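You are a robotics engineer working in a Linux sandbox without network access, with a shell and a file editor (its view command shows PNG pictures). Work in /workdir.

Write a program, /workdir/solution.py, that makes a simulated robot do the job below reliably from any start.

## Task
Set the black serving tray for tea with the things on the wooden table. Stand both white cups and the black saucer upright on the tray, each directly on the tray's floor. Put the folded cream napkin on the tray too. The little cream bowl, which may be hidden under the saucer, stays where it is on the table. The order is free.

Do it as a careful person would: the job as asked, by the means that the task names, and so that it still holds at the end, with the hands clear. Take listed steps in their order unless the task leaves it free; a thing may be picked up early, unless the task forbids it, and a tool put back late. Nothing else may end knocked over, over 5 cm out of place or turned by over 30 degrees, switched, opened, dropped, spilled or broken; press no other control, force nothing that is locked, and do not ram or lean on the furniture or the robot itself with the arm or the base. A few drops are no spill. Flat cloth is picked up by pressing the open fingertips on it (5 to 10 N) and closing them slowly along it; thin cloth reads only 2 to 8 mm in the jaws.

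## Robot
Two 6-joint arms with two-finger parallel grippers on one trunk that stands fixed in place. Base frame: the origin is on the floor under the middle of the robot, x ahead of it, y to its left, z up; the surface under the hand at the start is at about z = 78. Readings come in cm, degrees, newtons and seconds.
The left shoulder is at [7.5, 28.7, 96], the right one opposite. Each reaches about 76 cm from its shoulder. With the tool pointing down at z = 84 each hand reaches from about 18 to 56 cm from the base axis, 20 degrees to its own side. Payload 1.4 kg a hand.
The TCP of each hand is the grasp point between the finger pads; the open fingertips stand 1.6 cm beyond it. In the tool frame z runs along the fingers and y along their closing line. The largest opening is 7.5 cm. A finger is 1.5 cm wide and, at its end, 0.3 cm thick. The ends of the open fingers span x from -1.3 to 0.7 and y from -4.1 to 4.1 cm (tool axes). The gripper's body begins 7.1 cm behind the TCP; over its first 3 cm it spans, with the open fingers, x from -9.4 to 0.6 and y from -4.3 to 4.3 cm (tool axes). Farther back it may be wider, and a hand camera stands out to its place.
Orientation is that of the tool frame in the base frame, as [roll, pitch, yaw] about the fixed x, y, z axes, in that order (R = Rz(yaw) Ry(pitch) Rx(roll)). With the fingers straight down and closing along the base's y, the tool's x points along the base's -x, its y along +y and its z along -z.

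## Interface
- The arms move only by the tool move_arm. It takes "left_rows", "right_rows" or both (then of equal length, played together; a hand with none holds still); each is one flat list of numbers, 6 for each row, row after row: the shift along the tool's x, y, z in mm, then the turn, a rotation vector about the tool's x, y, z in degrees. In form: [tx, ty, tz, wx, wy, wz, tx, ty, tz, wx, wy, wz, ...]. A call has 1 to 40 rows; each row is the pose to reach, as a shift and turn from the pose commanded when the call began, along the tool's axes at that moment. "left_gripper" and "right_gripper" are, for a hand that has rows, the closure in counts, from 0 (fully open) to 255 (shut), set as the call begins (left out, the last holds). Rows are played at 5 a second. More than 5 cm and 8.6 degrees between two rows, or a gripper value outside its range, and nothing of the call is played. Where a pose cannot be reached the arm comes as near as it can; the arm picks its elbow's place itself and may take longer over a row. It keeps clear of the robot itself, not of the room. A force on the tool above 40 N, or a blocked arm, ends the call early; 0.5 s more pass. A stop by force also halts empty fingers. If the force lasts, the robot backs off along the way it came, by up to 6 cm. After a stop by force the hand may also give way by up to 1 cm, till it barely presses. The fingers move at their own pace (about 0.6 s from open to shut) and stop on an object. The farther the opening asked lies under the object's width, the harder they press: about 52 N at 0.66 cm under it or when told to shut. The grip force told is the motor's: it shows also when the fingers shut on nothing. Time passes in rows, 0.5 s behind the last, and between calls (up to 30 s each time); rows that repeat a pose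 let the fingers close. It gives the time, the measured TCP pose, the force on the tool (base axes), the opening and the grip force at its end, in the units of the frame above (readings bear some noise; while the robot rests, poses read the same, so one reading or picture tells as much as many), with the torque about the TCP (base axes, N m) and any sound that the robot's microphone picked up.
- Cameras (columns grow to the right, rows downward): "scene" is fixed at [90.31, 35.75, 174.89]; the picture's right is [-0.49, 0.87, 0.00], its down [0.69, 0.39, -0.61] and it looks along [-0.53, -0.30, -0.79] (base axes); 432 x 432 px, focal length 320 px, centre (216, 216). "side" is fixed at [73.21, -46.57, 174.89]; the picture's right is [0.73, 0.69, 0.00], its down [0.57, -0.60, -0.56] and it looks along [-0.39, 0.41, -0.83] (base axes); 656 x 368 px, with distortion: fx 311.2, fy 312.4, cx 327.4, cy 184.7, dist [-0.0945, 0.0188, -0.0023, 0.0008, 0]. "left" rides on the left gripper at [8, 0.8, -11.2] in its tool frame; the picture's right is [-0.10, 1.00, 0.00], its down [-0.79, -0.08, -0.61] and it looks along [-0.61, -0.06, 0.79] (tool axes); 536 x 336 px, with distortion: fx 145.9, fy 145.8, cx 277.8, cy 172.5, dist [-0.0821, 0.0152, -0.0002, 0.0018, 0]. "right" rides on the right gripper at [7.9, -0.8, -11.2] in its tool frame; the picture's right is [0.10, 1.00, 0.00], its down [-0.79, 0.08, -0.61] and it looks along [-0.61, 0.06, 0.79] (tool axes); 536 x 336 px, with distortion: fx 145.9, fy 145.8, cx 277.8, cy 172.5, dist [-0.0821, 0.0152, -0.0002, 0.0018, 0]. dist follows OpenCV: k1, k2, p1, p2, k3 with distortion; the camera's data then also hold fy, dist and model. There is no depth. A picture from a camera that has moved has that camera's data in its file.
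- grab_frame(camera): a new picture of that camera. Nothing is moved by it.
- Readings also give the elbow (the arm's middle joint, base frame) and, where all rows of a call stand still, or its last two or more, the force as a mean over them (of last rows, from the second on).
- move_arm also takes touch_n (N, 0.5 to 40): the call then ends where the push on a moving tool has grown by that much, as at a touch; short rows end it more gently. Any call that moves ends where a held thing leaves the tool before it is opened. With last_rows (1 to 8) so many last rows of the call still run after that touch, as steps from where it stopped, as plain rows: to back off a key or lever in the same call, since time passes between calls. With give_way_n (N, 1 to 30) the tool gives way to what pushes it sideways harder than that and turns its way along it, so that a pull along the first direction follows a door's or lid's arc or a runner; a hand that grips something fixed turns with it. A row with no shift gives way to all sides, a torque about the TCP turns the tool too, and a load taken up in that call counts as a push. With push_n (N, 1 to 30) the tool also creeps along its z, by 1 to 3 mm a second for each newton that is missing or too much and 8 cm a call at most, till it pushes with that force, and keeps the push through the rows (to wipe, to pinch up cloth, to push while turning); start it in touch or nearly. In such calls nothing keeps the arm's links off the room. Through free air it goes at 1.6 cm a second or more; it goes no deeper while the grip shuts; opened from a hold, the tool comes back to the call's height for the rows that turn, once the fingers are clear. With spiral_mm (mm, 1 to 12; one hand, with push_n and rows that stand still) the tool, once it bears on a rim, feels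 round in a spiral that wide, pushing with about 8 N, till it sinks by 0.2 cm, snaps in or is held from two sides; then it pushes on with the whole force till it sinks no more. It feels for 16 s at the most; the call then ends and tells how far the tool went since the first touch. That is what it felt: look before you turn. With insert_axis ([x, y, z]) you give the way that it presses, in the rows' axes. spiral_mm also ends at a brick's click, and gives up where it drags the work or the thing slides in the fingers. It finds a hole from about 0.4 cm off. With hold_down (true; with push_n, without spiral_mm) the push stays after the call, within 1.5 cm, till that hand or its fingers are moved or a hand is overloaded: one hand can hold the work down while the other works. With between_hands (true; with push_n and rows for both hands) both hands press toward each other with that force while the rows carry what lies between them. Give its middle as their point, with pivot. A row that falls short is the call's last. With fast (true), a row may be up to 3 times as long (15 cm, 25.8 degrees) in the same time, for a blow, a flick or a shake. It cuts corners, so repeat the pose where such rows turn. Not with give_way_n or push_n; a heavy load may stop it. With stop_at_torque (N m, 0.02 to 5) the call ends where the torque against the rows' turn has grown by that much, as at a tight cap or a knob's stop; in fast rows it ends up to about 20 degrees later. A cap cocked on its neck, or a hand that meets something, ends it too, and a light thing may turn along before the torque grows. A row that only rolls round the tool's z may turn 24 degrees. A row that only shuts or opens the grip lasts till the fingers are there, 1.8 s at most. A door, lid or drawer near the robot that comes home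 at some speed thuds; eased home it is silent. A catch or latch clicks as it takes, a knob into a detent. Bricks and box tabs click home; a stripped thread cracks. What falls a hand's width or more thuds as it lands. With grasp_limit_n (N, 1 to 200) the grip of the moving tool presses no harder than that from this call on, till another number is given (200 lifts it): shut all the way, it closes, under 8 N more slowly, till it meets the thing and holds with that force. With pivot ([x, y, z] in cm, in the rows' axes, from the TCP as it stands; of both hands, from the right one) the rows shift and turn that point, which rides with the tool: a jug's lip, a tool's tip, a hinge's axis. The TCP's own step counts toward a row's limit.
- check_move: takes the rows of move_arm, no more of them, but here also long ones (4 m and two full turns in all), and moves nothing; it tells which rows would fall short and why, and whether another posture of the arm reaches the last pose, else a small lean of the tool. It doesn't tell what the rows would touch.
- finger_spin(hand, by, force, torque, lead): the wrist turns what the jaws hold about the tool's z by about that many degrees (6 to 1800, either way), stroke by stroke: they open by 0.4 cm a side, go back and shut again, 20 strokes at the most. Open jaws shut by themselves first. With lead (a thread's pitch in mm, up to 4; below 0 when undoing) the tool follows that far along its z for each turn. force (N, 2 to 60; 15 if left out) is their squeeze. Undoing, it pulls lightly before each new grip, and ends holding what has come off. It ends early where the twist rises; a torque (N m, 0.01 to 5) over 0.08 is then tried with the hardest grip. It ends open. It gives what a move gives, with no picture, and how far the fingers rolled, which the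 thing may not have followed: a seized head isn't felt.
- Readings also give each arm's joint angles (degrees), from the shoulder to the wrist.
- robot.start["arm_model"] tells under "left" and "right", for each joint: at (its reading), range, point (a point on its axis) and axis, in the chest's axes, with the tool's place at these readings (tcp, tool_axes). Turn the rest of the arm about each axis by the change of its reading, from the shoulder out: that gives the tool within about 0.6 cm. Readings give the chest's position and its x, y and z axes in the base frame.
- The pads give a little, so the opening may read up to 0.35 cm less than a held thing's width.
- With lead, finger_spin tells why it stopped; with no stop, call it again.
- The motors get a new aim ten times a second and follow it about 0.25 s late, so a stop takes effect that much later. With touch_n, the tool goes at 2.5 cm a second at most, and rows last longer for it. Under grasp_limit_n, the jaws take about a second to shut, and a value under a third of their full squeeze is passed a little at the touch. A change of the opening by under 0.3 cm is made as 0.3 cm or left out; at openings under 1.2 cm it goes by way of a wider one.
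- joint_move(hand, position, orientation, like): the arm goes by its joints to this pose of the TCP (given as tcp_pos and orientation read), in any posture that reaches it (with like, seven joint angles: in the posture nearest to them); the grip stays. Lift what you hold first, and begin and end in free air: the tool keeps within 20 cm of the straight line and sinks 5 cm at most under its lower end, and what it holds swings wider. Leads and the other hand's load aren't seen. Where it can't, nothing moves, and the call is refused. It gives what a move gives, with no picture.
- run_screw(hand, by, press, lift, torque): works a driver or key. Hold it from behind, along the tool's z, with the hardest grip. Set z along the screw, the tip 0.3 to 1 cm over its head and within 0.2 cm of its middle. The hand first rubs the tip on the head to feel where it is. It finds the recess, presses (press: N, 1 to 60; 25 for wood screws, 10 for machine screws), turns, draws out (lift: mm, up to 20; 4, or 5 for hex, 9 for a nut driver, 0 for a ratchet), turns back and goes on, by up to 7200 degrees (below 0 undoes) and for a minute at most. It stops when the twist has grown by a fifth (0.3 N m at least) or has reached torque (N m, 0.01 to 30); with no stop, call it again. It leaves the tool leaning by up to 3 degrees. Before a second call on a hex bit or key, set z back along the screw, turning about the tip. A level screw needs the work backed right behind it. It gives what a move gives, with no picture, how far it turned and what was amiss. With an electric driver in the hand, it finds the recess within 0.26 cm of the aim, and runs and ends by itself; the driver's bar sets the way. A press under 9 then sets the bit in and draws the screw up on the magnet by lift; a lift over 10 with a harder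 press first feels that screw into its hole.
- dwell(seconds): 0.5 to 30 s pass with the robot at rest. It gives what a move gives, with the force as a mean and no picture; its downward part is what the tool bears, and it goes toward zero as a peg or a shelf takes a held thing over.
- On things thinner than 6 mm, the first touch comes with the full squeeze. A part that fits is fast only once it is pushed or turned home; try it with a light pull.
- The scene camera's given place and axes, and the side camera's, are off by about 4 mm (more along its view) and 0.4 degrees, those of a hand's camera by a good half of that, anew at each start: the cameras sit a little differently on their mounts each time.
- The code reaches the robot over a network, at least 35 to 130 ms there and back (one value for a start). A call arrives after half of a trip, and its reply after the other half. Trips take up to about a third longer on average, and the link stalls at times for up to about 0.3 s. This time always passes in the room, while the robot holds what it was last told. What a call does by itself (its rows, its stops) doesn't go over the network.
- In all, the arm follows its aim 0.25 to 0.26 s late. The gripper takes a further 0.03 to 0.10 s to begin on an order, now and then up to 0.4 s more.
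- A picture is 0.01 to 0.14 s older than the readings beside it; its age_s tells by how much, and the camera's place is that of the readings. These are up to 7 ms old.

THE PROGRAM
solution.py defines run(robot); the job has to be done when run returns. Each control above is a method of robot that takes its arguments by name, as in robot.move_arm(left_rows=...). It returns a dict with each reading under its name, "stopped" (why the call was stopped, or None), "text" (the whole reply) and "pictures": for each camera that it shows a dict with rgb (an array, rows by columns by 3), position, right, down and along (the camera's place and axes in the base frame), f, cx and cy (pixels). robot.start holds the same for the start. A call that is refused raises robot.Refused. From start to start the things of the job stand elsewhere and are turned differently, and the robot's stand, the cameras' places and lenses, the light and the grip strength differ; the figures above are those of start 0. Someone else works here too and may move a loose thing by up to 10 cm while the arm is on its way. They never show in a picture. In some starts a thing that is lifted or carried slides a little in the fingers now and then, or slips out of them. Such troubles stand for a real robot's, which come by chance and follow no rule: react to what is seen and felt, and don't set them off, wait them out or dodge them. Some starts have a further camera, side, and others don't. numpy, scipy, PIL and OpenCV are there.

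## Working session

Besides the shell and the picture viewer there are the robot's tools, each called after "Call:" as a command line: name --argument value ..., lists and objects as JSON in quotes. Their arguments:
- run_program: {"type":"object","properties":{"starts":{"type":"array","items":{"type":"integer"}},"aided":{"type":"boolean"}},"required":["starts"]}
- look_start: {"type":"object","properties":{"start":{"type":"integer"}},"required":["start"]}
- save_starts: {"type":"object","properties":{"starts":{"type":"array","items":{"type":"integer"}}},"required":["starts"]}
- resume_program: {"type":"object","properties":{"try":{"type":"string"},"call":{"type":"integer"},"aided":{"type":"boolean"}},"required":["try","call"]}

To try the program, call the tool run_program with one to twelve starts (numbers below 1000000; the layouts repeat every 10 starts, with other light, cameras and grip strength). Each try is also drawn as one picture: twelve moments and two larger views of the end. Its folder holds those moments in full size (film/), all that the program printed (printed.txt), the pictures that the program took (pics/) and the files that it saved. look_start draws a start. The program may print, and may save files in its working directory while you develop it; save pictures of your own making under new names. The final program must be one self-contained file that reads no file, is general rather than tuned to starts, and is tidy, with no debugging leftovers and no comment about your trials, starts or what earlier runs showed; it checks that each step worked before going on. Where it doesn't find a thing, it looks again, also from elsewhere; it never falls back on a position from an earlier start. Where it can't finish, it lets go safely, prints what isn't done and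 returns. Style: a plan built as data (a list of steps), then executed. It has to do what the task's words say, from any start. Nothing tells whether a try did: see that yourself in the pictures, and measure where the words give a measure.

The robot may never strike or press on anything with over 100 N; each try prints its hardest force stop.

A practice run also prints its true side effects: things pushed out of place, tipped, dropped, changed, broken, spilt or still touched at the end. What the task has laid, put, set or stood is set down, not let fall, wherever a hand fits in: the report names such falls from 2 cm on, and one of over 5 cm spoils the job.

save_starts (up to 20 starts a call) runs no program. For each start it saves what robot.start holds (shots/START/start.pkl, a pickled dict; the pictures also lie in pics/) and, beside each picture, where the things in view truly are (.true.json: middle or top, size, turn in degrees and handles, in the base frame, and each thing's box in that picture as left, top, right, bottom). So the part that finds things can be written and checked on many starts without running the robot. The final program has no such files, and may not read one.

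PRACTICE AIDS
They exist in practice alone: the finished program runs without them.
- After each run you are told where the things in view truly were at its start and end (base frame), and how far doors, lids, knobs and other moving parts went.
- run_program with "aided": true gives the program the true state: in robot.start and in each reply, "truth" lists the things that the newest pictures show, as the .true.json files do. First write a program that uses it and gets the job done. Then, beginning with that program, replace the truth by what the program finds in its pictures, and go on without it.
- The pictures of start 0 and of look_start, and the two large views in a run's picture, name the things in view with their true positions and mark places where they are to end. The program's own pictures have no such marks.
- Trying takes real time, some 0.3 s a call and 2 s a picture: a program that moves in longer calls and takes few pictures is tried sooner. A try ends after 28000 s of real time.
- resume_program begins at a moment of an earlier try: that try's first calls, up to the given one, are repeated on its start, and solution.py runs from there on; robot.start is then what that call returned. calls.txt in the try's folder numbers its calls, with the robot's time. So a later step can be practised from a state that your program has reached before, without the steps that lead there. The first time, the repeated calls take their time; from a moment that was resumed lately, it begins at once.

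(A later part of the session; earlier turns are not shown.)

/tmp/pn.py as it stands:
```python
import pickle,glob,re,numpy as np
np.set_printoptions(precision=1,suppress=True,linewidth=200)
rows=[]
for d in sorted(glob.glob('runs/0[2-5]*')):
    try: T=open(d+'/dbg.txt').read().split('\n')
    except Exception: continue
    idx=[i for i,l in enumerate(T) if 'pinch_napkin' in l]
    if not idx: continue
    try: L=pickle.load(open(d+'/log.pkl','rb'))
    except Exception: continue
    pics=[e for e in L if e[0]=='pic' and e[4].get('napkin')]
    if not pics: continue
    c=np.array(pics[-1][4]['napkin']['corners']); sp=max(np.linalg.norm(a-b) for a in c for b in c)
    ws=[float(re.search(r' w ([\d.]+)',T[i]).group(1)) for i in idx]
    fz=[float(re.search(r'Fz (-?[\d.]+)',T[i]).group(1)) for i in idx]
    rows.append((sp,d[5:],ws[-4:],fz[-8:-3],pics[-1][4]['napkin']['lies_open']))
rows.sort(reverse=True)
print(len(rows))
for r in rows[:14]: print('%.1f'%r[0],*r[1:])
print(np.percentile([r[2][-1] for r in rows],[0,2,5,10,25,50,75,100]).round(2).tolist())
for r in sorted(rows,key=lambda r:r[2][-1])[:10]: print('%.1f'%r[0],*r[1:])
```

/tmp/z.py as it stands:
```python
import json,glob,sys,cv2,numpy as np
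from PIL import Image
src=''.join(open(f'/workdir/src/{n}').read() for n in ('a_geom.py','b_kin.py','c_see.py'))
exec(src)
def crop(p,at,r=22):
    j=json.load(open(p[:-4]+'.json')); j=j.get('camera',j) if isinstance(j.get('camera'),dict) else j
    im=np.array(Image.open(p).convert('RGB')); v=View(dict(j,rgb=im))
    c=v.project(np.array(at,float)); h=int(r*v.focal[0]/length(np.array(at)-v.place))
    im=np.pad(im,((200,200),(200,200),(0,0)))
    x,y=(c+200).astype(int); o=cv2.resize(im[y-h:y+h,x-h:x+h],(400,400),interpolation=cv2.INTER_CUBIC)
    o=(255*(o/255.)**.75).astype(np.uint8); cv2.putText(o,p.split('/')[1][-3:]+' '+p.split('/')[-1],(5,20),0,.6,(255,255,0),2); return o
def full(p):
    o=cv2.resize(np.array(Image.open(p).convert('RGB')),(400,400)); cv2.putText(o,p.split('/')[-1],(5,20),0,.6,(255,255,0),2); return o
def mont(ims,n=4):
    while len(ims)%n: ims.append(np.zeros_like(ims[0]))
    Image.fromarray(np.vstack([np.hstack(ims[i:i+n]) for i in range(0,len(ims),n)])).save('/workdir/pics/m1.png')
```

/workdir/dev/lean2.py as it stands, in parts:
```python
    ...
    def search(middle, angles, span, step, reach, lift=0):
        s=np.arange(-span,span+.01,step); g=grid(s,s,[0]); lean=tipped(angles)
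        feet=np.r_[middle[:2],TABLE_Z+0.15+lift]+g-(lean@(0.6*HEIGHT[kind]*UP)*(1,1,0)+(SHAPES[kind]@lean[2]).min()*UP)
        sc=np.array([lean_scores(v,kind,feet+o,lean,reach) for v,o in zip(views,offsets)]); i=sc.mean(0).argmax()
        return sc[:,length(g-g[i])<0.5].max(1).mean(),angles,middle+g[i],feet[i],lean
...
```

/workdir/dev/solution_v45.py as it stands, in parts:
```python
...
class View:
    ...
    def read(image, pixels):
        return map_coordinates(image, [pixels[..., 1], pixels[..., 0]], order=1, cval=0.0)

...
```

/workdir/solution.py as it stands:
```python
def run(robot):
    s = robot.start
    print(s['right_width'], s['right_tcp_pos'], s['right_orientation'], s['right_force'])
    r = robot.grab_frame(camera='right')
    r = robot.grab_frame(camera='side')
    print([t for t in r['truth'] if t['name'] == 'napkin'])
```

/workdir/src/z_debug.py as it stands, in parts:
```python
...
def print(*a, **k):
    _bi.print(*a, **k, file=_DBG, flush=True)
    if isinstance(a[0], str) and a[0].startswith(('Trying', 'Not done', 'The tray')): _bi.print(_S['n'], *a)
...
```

```bash
cd /workdir; cp dev/solution_v45.py solution.py; ls runs/057_start518/pics runs/057_start518/film | tr '\n' ' '; python3 - <<'E'
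exec(open('/tmp/z.py').read())
def big(p):
    o=cv2.resize(np.array(Image.open(p).convert('RGB')),None,fx=1.5,fy=1.5,interpolation=cv2.INTER_CUBIC); return (255*(o/255.)**.75).astype(np.uint8)[:500,:800]
a=[big(p) for p in ['runs/056_start518/pics/051_right.png','runs/056_start518/pics/053_right.png',sorted(glob.glob('runs/057_start518/pics/*right.png'))[-1],'runs/056_start518/pics/073_right.png']]
mont(a,2)
E
sed -i "s/\['corners'\]/['own_corners']/" /tmp/pn.py; python3 /tmp/pn.py | head -12
```

```text
runs/057_start518/film: 00_0s.png 01_19s.png 02_24s.png 03_36s.png 04_49s.png 05_55s.png 06_77s.png 07_85s.png 08_105s.png 09_120s.png 10_126s.png 11_135s.png  runs/057_start518/pics: 070_right.json 070_right.png 071_side.json 071_side.png 97
5.1 038_start220 [0.62, 0.62, 0.44, 0.44] [8.5, 9.6, 9.0, 9.4, 9.7] 0.23
4.9 040_start233 [0.65, 0.62, 0.62, 0.62] [7.9, 8.3, 7.0, 7.3, 7.6] 0.24
4.5 037_start208 [0.39, 0.39, 0.39, 0.39] [9.1, 6.2, 7.1, 8.5, 7.2] 0.25
4.4 048_start404 [0.77, 0.36, 0.36, 0.36] [4.6, 7.3, 7.9, 7.3, 8.0] 0.22
4.3 021_start24 [0.38, 0.38, 0.38, 0.38] [8.3, 8.1, 6.7, 7.9, 8.3] 0.25
3.5 042_start249 [0.43, 0.43, 0.43, 0.43] [8.2, 8.7, 8.2, 8.9, 8.4] 0.26
3.4 021_start34 [0.58, 0.38, 0.38, 0.38] [8.5, 8.5, 7.5, 7.7, 7.9] 0.25
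3.3 039_start1076 [0.7, 0.69, 0.68, 0.68] [8.9, 7.2, 8.1, 8.4, 8.6] 0.26
3.3 038_start224 [0.48, 0.45, 0.45, 0.45] [8.3, 7.4, 8.8, 7.8, 7.9] 0.22
3.3 042_start247 [0.63, 0.63, 0.63, 0.63] [6.7, 7.7, 6.0, 6.3, 6.4] 0.24
3.2 042_start242 [0.68, 0.67, 0.67, 0.67] [6.4, 6.1, 6.7, 6.2, 6.8] 0.25
```

View /workdir/pics/m1.png

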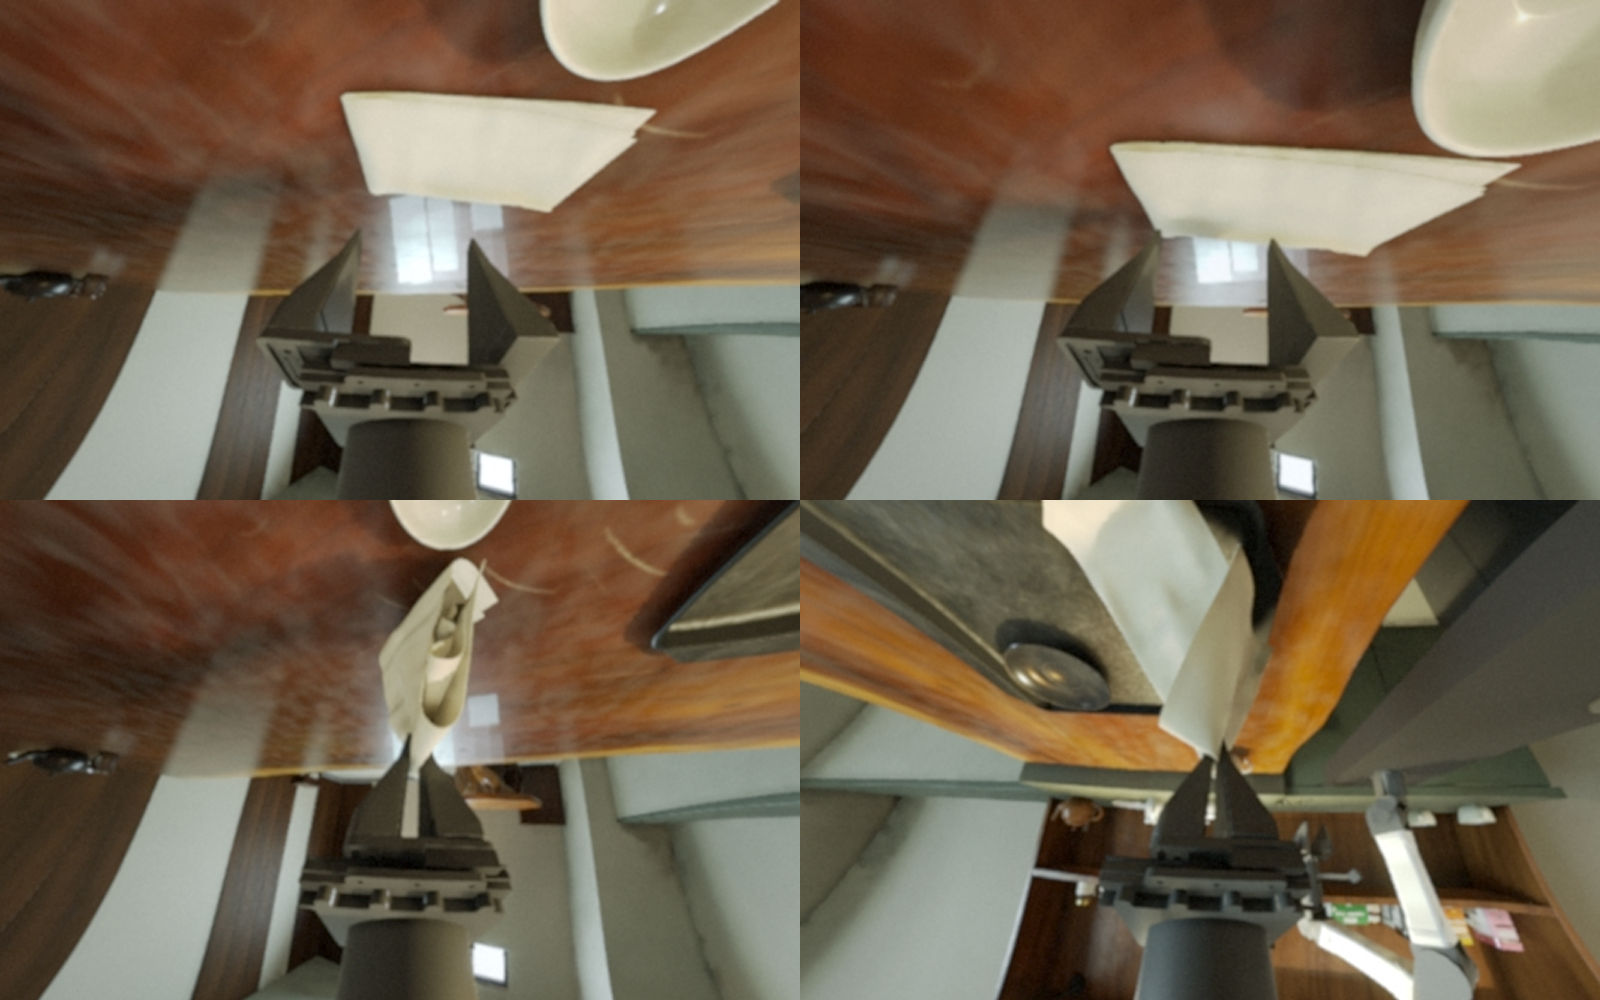

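```bash
cd /workdir; cmp solution.py runs/056_start510/solution.py && echo same; python3 - <<'E'
import ast,re,collections
s=open('solution.py').read(); t=ast.parse(s)
words=collections.Counter(re.findall(r'[A-Za-z_]\w*',s))
names=set()
for n in ast.walk(t):
    if isinstance(n,(ast.FunctionDef,ast.ClassDef)): names.add(n.name)
    if isinstance(n,ast.Name) and isinstance(n.ctx,ast.Store): names.add(n.id)
    if isinstance(n,(ast.Import,ast.ImportFrom)): names|={a.asname or a.name for a in n.names}
print('used once:',[n for n in names if words[n]<2])
for f in ast.walk(t):
    if isinstance(f,ast.FunctionDef):
        st={n.id for n in ast.walk(f) if isinstance(n,ast.Name) and isinstance(n.ctx,ast.Store)}|{a.arg for a in f.args.args}
        ld={n.id for n in ast.walk(f) if isinstance(n,ast.Name) and isinstance(n.ctx,ast.Load)}
        if st-ld-{'_','self'}: print(f.name,st-ld-{'_','self'})
print('longest line',max(map(len,s.split('\n'))))
print([l.strip() for l in s.split('\n') if re.search(r'#.*\b(trial|run \d|start \d|debug|TODO|earlier|practice)',l,re.I)])
E
```

```text
same
used once: []
longest line 127
[]
```

Call:
run_program --starts '[520,521,522,523,524,525,526,527,528,529]'

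```text
start 520: the program ran to its end; ended at 301 s after 124 calls; force stops 0; side effects: none; picture: runs/058_start520/film.png
truly, at the start (base frame, cm): saucer middle [53.0, -30.0, 82.1], turned -90.0 degrees; tray top [44.5, 11.0, 78.3], turned -11.0 degrees; small cup middle [42.1, 47.3, 81.1], turned 54.0 degrees; large cup middle [32.7, -29.5, 81.4], turned 135.0 degrees; napkin middle [72.9, -23.9, 78.2], its own corners [[71.5, -12.8, 78.1], [72.8, -13.4, 78.4], [71.4, -13.3, 78.2], [73.6, -12.9, 78.2]], 27% lying open; serving tray middle [44.5, 11.0, 79.2], turned -11.0 degrees; tasting bowl middle [53.0, -30.0, 79.5], turned -90.0 degrees
truly, at the end (base frame, cm): saucer middle [53.4, 15.6, 79.4], turned -28.0 degrees; tray top [44.5, 11.0, 78.3], turned -11.0 degrees; small cup middle [37.5, 19.8, 81.4], turned 51.0 degrees; large cup middle [52.8, 2.6, 81.7], turned 122.0 degrees; napkin middle [37.2, 6.0, 78.7], its own corners [[27.3, 1.3, 78.4], [27.0, 4.1, 78.7], [27.3, 2.9, 78.6], [26.8, 3.2, 78.5]], 26% lying open; teaspoon middle [21.5, 71.5, 86.7], turned -4.0 degrees; teaspoon middle [22.0, 76.2, 86.7], turned 3.0 degrees; tasting bowl middle [53.0, -30.0, 79.5], turned -89.0 degrees; sugar bowl lid middle [54.5, 73.5, 93.6], turned -90.0 degrees
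The tray is set.

start 521: the program ran to its end; ended at 230 s after 109 calls; force stops 0; side effects: none; picture: runs/058_start521/film.png
truly, at the start (base frame, cm): saucer middle [48.0, -40.0, 82.1], turned -90.0 degrees; tray top [37.9, -3.9, 78.3], turned -88.0 degrees; small cup middle [44.5, 30.2, 81.1], turned 136.0 degrees; large cup middle [28.0, -46.1, 81.4], turned 123.0 degrees; napkin middle [67.9, -33.9, 78.2], its own corners [[66.5, -22.8, 78.1], [67.8, -23.4, 78.4], [66.4, -23.3, 78.2], [68.6, -22.9, 78.2]], 27% lying open; serving tray middle [37.9, -3.9, 79.2], turned -88.0 degrees; tasting bowl middle [48.0, -40.0, 79.5], turned -90.0 degrees
truly, at the end (base frame, cm): saucer middle [43.9, -11.6, 79.4], turned -76.0 degrees; tray top [37.9, -3.9, 78.3], turned -88.0 degrees; small cup middle [41.9, 7.4, 81.4], turned 140.0 degrees; large cup middle [29.9, -13.5, 81.7], turned 129.0 degrees; napkin middle [30.8, 1.2, 78.9], its own corners [[24.4, 9.5, 78.4], [26.7, 9.9, 78.7], [25.2, 9.3, 78.5], [26.1, 10.2, 78.5]], 22% lying open; teaspoon middle [16.5, 61.5, 86.7], turned -4.0 degrees; teaspoon middle [17.0, 66.2, 86.7], turned 3.0 degrees; tasting bowl middle [48.0, -40.0, 79.5], turned -90.0 degrees
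The tray is set.

start 522: the program ran to its end; ended at 275 s after 115 calls; force stops 0; side effects: none; picture: runs/058_start522/film.png
truly, at the start (base frame, cm): saucer middle [48.0, -40.0, 82.1], turned -90.0 degrees; tray top [47.1, -0.5, 78.3], turned 14.0 degrees; small cup middle [48.3, 26.9, 81.1], turned 13.0 degrees; large cup middle [32.7, -42.9, 81.4], turned 74.0 degrees; napkin middle [67.9, -33.9, 78.2], its own corners [[66.5, -22.8, 78.1], [67.8, -23.4, 78.4], [66.4, -23.3, 78.2], [68.6, -22.9, 78.2]], 27% lying open; serving tray middle [47.1, -0.5, 79.2], turned 14.0 degrees; tasting bowl middle [48.0, -40.0, 79.5], turned -90.0 degrees
truly, at the end (base frame, cm): saucer middle [55.7, -3.8, 79.4], turned -54.0 degrees; tray top [47.1, -0.5, 78.3], turned 14.0 degrees; small cup middle [56.8, 8.8, 81.4], turned -35.0 degrees; large cup middle [41.1, -7.5, 81.7], turned 75.0 degrees; napkin middle [39.8, 4.3, 78.7], its own corners [[33.8, -4.9, 78.4], [32.0, -2.6, 78.7], [33.5, -3.8, 78.5], [32.5, -3.3, 78.5]], 26% lying open; teaspoon middle [16.5, 61.5, 86.7], turned -4.0 degrees; teaspoon middle [17.0, 66.2, 86.7], turned 3.0 degrees; tasting bowl middle [48.0, -40.0, 79.5], turned -89.0 degrees; sugar bowl lid middle [49.5, 63.5, 93.6], turned -90.0 degrees; sugar bowl middle [49.5, 63.5, 89.2], turned -90.0 degrees
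The tray is set.

start 523: the program ran to its end; ended at 301 s after 128 calls; force stops 0; side effects: none; picture: runs/058_start523/film.png
truly, at the start (base frame, cm): saucer middle [53.0, -40.0, 82.1], turned -90.0 degrees; tray top [50.5, -3.7, 78.3], turned 1.0 degrees; small cup middle [43.0, 26.1, 81.1], turned -143.0 degrees; large cup middle [28.3, -32.3, 81.4], turned 7.0 degrees; napkin middle [72.9, -33.9, 78.2], its own corners [[71.5, -22.8, 78.1], [72.8, -23.4, 78.4], [71.4, -23.3, 78.2], [73.6, -22.9, 78.2]], 27% lying open; serving tray middle [50.5, -3.7, 79.2], turned 1.0 degrees; tasting bowl middle [53.0, -40.0, 79.5], turned -90.0 degrees
truly, at the end (base frame, cm): saucer middle [58.4, -8.7, 79.4], turned -63.0 degrees; tray top [50.5, -3.7, 78.3], turned 1.0 degrees; small cup middle [59.7, 5.6, 81.4], turned 149.0 degrees; large cup middle [42.1, -11.6, 81.7], turned -17.0 degrees; napkin middle [44.7, 2.9, 78.9], its own corners [[36.6, -4.1, 78.4], [35.8, -1.7, 78.7], [36.8, -3.3, 78.5], [35.9, -2.3, 78.5]], 24% lying open; teaspoon middle [21.5, 61.5, 86.7], turned -4.0 degrees; teaspoon middle [22.0, 66.2, 86.7], turned 3.0 degrees; tasting bowl middle [53.0, -40.0, 79.5], turned -90.0 degrees; sugar bowl lid middle [54.5, 63.5, 93.6], turned -90.0 degrees; sugar bowl middle [54.5, 63.5, 89.2], turned -90.0 degrees
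Trying to stand the first cup on the tray: the hand does not see the cup where it was.
Trying to stand the first cup on the tray: the hand does not see the cup where it was.
The tray is set.

start 524: the program ran to its end; ended at 358 s after 153 calls; force stops 0; side effects: none; picture: runs/058_start524/film.png
truly, at the start (base frame, cm): saucer middle [53.0, -35.0, 82.1], turned -90.0 degrees; tray top [40.4, 6.2, 78.3], turned 175.0 degrees; small cup middle [58.3, 33.3, 81.1], turned -147.0 degrees; large cup middle [32.7, -26.4, 81.4], turned -37.0 degrees; napkin middle [72.9, -28.9, 78.2], its own corners [[71.5, -17.8, 78.1], [72.8, -18.4, 78.4], [71.4, -18.3, 78.2], [73.6, -17.9, 78.2]], 27% lying open; serving tray middle [40.4, 6.2, 79.2], turned 175.0 degrees; tasting bowl middle [53.0, -35.0, 79.5], turned -90.0 degrees
truly, at the end (base frame, cm): saucer middle [47.6, 0.0, 79.4], turned -41.0 degrees; tray top [40.4, 6.2, 78.3], turned 175.0 degrees; small cup middle [51.6, 11.6, 81.4], turned -101.0 degrees; large cup middle [31.6, -0.5, 81.7], turned -66.0 degrees; napkin middle [34.3, 13.2, 78.8], its own corners [[26.3, 6.1, 78.4], [25.7, 7.8, 78.7], [26.4, 6.6, 78.5], [25.3, 7.8, 78.5]], 24% lying open; teaspoon middle [21.5, 66.5, 86.7], turned -4.0 degrees; teaspoon middle [22.0, 71.2, 86.7], turned 3.0 degrees; tasting bowl middle [53.0, -35.0, 79.5], turned -90.0 degrees; sugar bowl lid middle [54.5, 68.5, 93.6], turned -90.0 degrees; sugar bowl middle [54.5, 68.5, 89.2], turned -90.0 degrees
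Trying to stand the first cup on the tray: the right arm stopped: stopped in row 6 (right hand): the held thing left the tool; the commanded pose is now the measured one.
Trying to stand the first cup on the tray: the right arm stopped: stopped in row 6 (right hand): the held thing left the tool; the commanded pose is now the measured one.
The tray is set.

start 525: the program ran to its end; ended at 311 s after 128 calls; force stops 0; side effects: none; picture: runs/058_start525/film.png
truly, at the start (base frame, cm): saucer middle [53.0, -40.0, 82.1], turned -90.0 degrees; tray top [52.8, -5.1, 78.3], turned -174.0 degrees; small cup middle [52.3, 26.6, 81.1], turned 104.0 degrees; large cup middle [33.0, -31.4, 81.4], turned -108.0 degrees; napkin middle [72.9, -33.9, 78.2], its own corners [[71.5, -22.8, 78.1], [72.8, -23.4, 78.4], [71.4, -23.3, 78.2], [73.6, -22.9, 78.2]], 27% lying open; serving tray middle [52.8, -5.1, 79.2], turned -174.0 degrees; tasting bowl middle [53.0, -40.0, 79.5], turned -90.0 degrees
truly, at the end (base frame, cm): saucer middle [61.7, -9.0, 79.4], turned -42.0 degrees; tray top [52.8, -5.1, 78.3], turned -174.0 degrees; small cup middle [63.7, 5.2, 81.4], turned 40.0 degrees; large cup middle [43.0, -13.2, 81.7], turned -124.0 degrees; napkin middle [46.2, 1.5, 78.7], its own corners [[37.2, -4.7, 78.4], [37.6, -4.3, 78.7], [38.1, -5.0, 78.4], [36.7, -3.0, 78.5]], 25% lying open; teaspoon middle [21.5, 61.5, 86.7], turned -4.0 degrees; teaspoon middle [22.0, 66.2, 86.7], turned 3.0 degrees; sugar bowl lid middle [54.5, 63.5, 93.6], turned -90.0 degrees; tasting bowl middle [53.0, -40.0, 79.5], turned -89.0 degrees; sugar bowl middle [54.5, 63.5, 89.2], turned -90.0 degrees
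The tray is set.

start 526: the program ran to its end; ended at 260 s after 116 calls; force stops 0; side effects: none; picture: runs/058_start526/film.png
truly, at the start (base frame, cm): saucer middle [53.0, -35.0, 82.1], turned -90.0 degrees; tray top [56.3, 3.6, 78.3], turned 176.0 degrees; small cup middle [38.8, 31.5, 81.1], turned -83.0 degrees; large cup middle [32.9, -28.6, 81.4], turned 158.0 degrees; napkin middle [72.9, -28.9, 78.2], its own corners [[71.5, -17.8, 78.1], [72.8, -18.4, 78.4], [71.4, -18.3, 78.2], [73.6, -17.9, 78.2]], 27% lying open; serving tray middle [56.3, 3.6, 79.2], turned 176.0 degrees; tasting bowl middle [53.0, -35.0, 79.5], turned -90.0 degrees
truly, at the end (base frame, cm): saucer middle [65.4, 7.4, 79.4], turned -103.0 degrees; tray top [56.3, 3.6, 78.3], turned 176.0 degrees; small cup middle [48.5, 10.4, 81.4], turned -65.0 degrees; large cup middle [61.1, -5.0, 81.7], turned -151.0 degrees; napkin middle [47.9, -1.0, 78.8], its own corners [[38.0, -5.4, 78.8], [38.2, -4.2, 78.9], [38.4, -4.9, 78.8], [37.8, -3.6, 79.3]], 24% lying open; teaspoon middle [21.5, 66.5, 86.7], turned -4.0 degrees; teaspoon middle [22.0, 71.2, 86.7], turned 3.0 degrees; tasting bowl middle [53.0, -35.0, 79.5], turned -91.0 degrees; sugar bowl lid middle [54.5, 68.5, 93.6], turned -90.0 degrees; sugar bowl middle [54.5, 68.5, 89.2], turned -90.0 degrees
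The tray is set.

start 527: the program ran to its end; ended at 506 s after 202 calls; force stops 0; side effects: none; picture: runs/058_start527/film.png
truly, at the start (base frame, cm): saucer middle [53.0, -40.0, 82.1], turned -90.0 degrees; tray top [41.9, -5.4, 78.3], turned -95.0 degrees; small cup middle [43.8, 27.2, 81.1], turned -82.0 degrees; large cup middle [34.2, -36.4, 81.4], turned -27.0 degrees; napkin middle [72.9, -33.9, 78.2], its own corners [[71.5, -22.8, 78.1], [72.8, -23.4, 78.4], [71.4, -23.3, 78.2], [73.6, -22.9, 78.2]], 27% lying open; serving tray middle [41.9, -5.4, 79.2], turned -95.0 degrees; tasting bowl middle [53.0, -40.0, 79.5], turned -90.0 degrees
truly, at the end (base frame, cm): saucer middle [47.8, 0.1, 79.4], turned -100.0 degrees; tray top [41.9, -5.4, 78.3], turned -95.0 degrees; small cup middle [36.6, 5.1, 81.4], turned -56.0 degrees; large cup middle [35.3, -6.0, 81.7], turned -29.0 degrees; napkin middle [38.8, -15.9, 78.8], its own corners [[29.0, -20.7, 78.4], [29.3, -19.0, 78.7], [29.4, -19.9, 78.6], [28.7, -18.9, 78.5]], 24% lying open; teaspoon middle [21.5, 61.5, 86.7], turned -4.0 degrees; teaspoon middle [22.0, 66.2, 86.7], turned 3.0 degrees; tasting bowl middle [53.0, -40.0, 79.5], turned -91.0 degrees; sugar bowl lid middle [54.5, 63.5, 93.6], turned -90.0 degrees; sugar bowl middle [54.5, 63.5, 89.2], turned -90.0 degrees
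Trying to stand the saucer on the tray: the right arm stopped: stopped in row 9 (right hand): the held thing left the tool; the commanded pose is now the measured one.
Trying to stand the second cup on the tray: the left arm stopped: stopped in row 6 (left hand): the held thing left the tool; the commanded pose is now the measured one.
The tray is set.

start 528: the program ran to its end; ended at 276 s after 117 calls; force stops 0; side effects: none; picture: runs/058_start528/film.png
truly, at the start (base frame, cm): saucer middle [53.0, -40.0, 82.1], turned -90.0 degrees; tray top [58.2, -3.8, 78.3], turned -9.0 degrees; small cup middle [43.3, 36.6, 81.1], turned -170.0 degrees; large cup middle [36.5, -38.0, 81.4], turned 60.0 degrees; napkin middle [72.9, -33.9, 78.2], its own corners [[71.5, -22.8, 78.1], [72.8, -23.4, 78.4], [71.4, -23.3, 78.2], [73.6, -22.9, 78.2]], 27% lying open; serving tray middle [58.2, -3.8, 79.2], turned -9.0 degrees; tasting bowl middle [53.0, -40.0, 79.5], turned -90.0 degrees
truly, at the end (base frame, cm): saucer middle [67.8, 0.3, 79.4], turned -117.0 degrees; tray top [58.2, -3.8, 78.3], turned -9.0 degrees; small cup middle [49.8, 2.9, 81.4], turned -162.0 degrees; large cup middle [65.1, -12.5, 81.7], turned 66.0 degrees; napkin middle [49.8, -9.9, 78.7], its own corners [[39.9, -14.9, 78.5], [40.2, -13.3, 78.7], [40.5, -14.3, 78.6], [39.6, -13.1, 78.5]], 25% lying open; teaspoon middle [21.5, 61.5, 86.7], turned -4.0 degrees; teaspoon middle [22.0, 66.2, 86.7], turned 3.0 degrees; tasting bowl middle [53.0, -40.0, 79.5], turned -91.0 degrees; sugar bowl lid middle [54.5, 63.5, 93.6], turned -90.0 degrees; sugar bowl middle [54.5, 63.5, 89.2], turned -90.0 degrees; tea box middle [22.0, 79.0, 125.9], turned -1.0 degrees
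Trying to stand the first cup on the tray: the hand does not see the cup where it was.
The tray is set.

start 529: the program ran to its end; ended at 276 s after 122 calls; force stops 0; side effects: none; picture: runs/058_start529/film.png
truly, at the start (base frame, cm): saucer middle [53.0, -35.0, 82.1], turned -90.0 degrees; tray top [44.6, 0.8, 78.3], turned -82.0 degrees; small cup middle [39.5, 41.7, 81.1], turned 90.0 degrees; large cup middle [27.2, -41.5, 81.4], turned 138.0 degrees; napkin middle [72.9, -28.9, 78.2], its own corners [[71.5, -17.8, 78.1], [72.8, -18.4, 78.4], [71.4, -18.3, 78.2], [73.6, -17.9, 78.2]], 27% lying open; serving tray middle [44.6, 0.8, 79.2], turned -82.0 degrees; tasting bowl middle [53.0, -35.0, 79.5], turned -90.0 degrees
truly, at the end (base frame, cm): saucer middle [48.8, 7.1, 79.4], turned -65.0 degrees; tray top [44.6, 0.8, 78.3], turned -82.0 degrees; small cup middle [37.1, 10.7, 81.4], turned 32.0 degrees; large cup middle [35.9, 0.0, 81.7], turned 154.0 degrees; napkin middle [43.6, -9.2, 78.9], its own corners [[37.0, -16.5, 78.4], [35.6, -15.6, 78.7], [36.4, -16.3, 78.5], [36.2, -15.1, 78.5]], 23% lying open; teaspoon middle [21.5, 66.5, 86.7], turned -4.0 degrees; teaspoon middle [22.0, 71.2, 86.7], turned 3.0 degrees; tasting bowl middle [53.0, -35.0, 79.5], turned -90.0 degrees; sugar bowl lid middle [54.5, 68.5, 93.6], turned -90.0 degrees; sugar bowl middle [54.5, 68.5, 89.2], turned -90.0 degrees
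Trying to stand the saucer on the tray: the hand does not see the saucer where it was.
The tray is set.
```

```bash
cd /workdir; python3 - <<'E'
exec(open('/tmp/z.py').read())
T={0:[44.5,11],1:[37.9,-3.9],2:[47.1,-.5],3:[50.5,-3.7],4:[40.4,6.2],5:[52.8,-5.1],6:[56.3,3.6],7:[41.9,-5.4],8:[58.2,-3.8],9:[44.6,.8]}
mont([crop(sorted(glob.glob(f'runs/058_start52{i}/pics/*scene.png'))[-1],T[i]+[79],25) for i in range(10)])
E
cmp solution.py runs/058_start520/solution.py && echo same
```

```text
same
```

View /workdir/pics/m1.png

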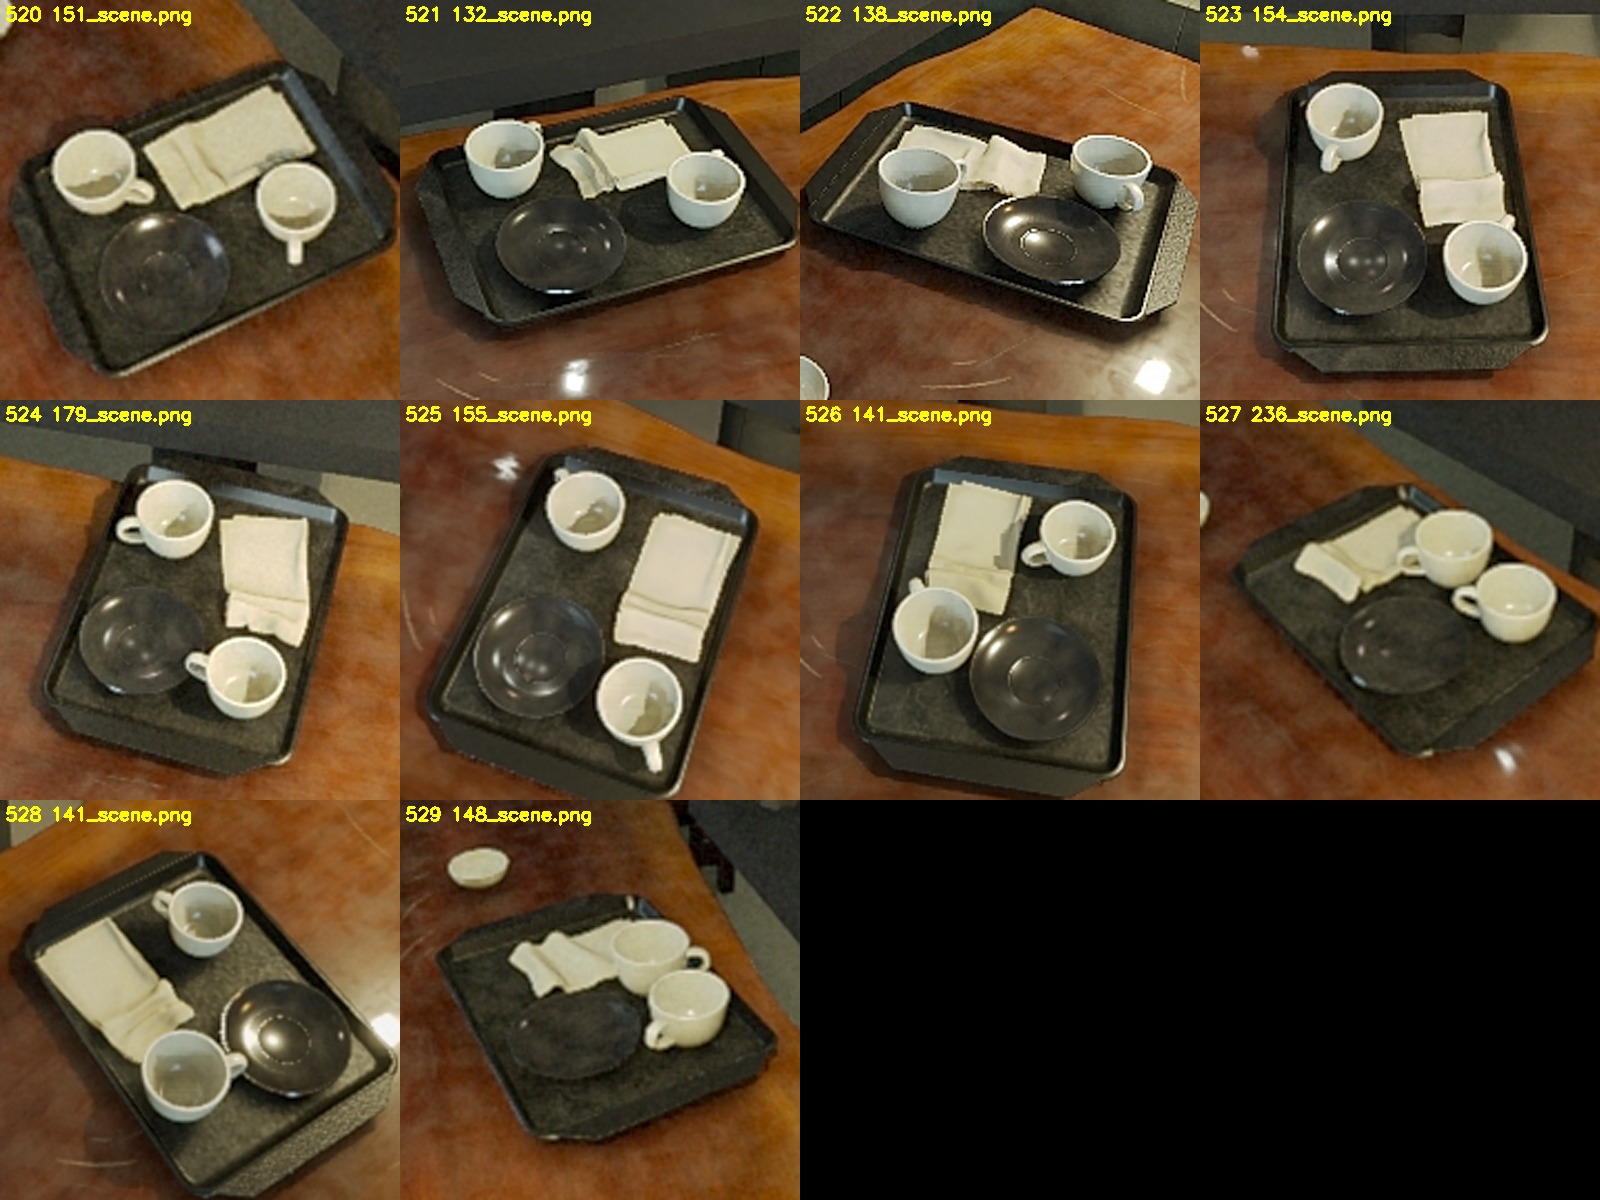

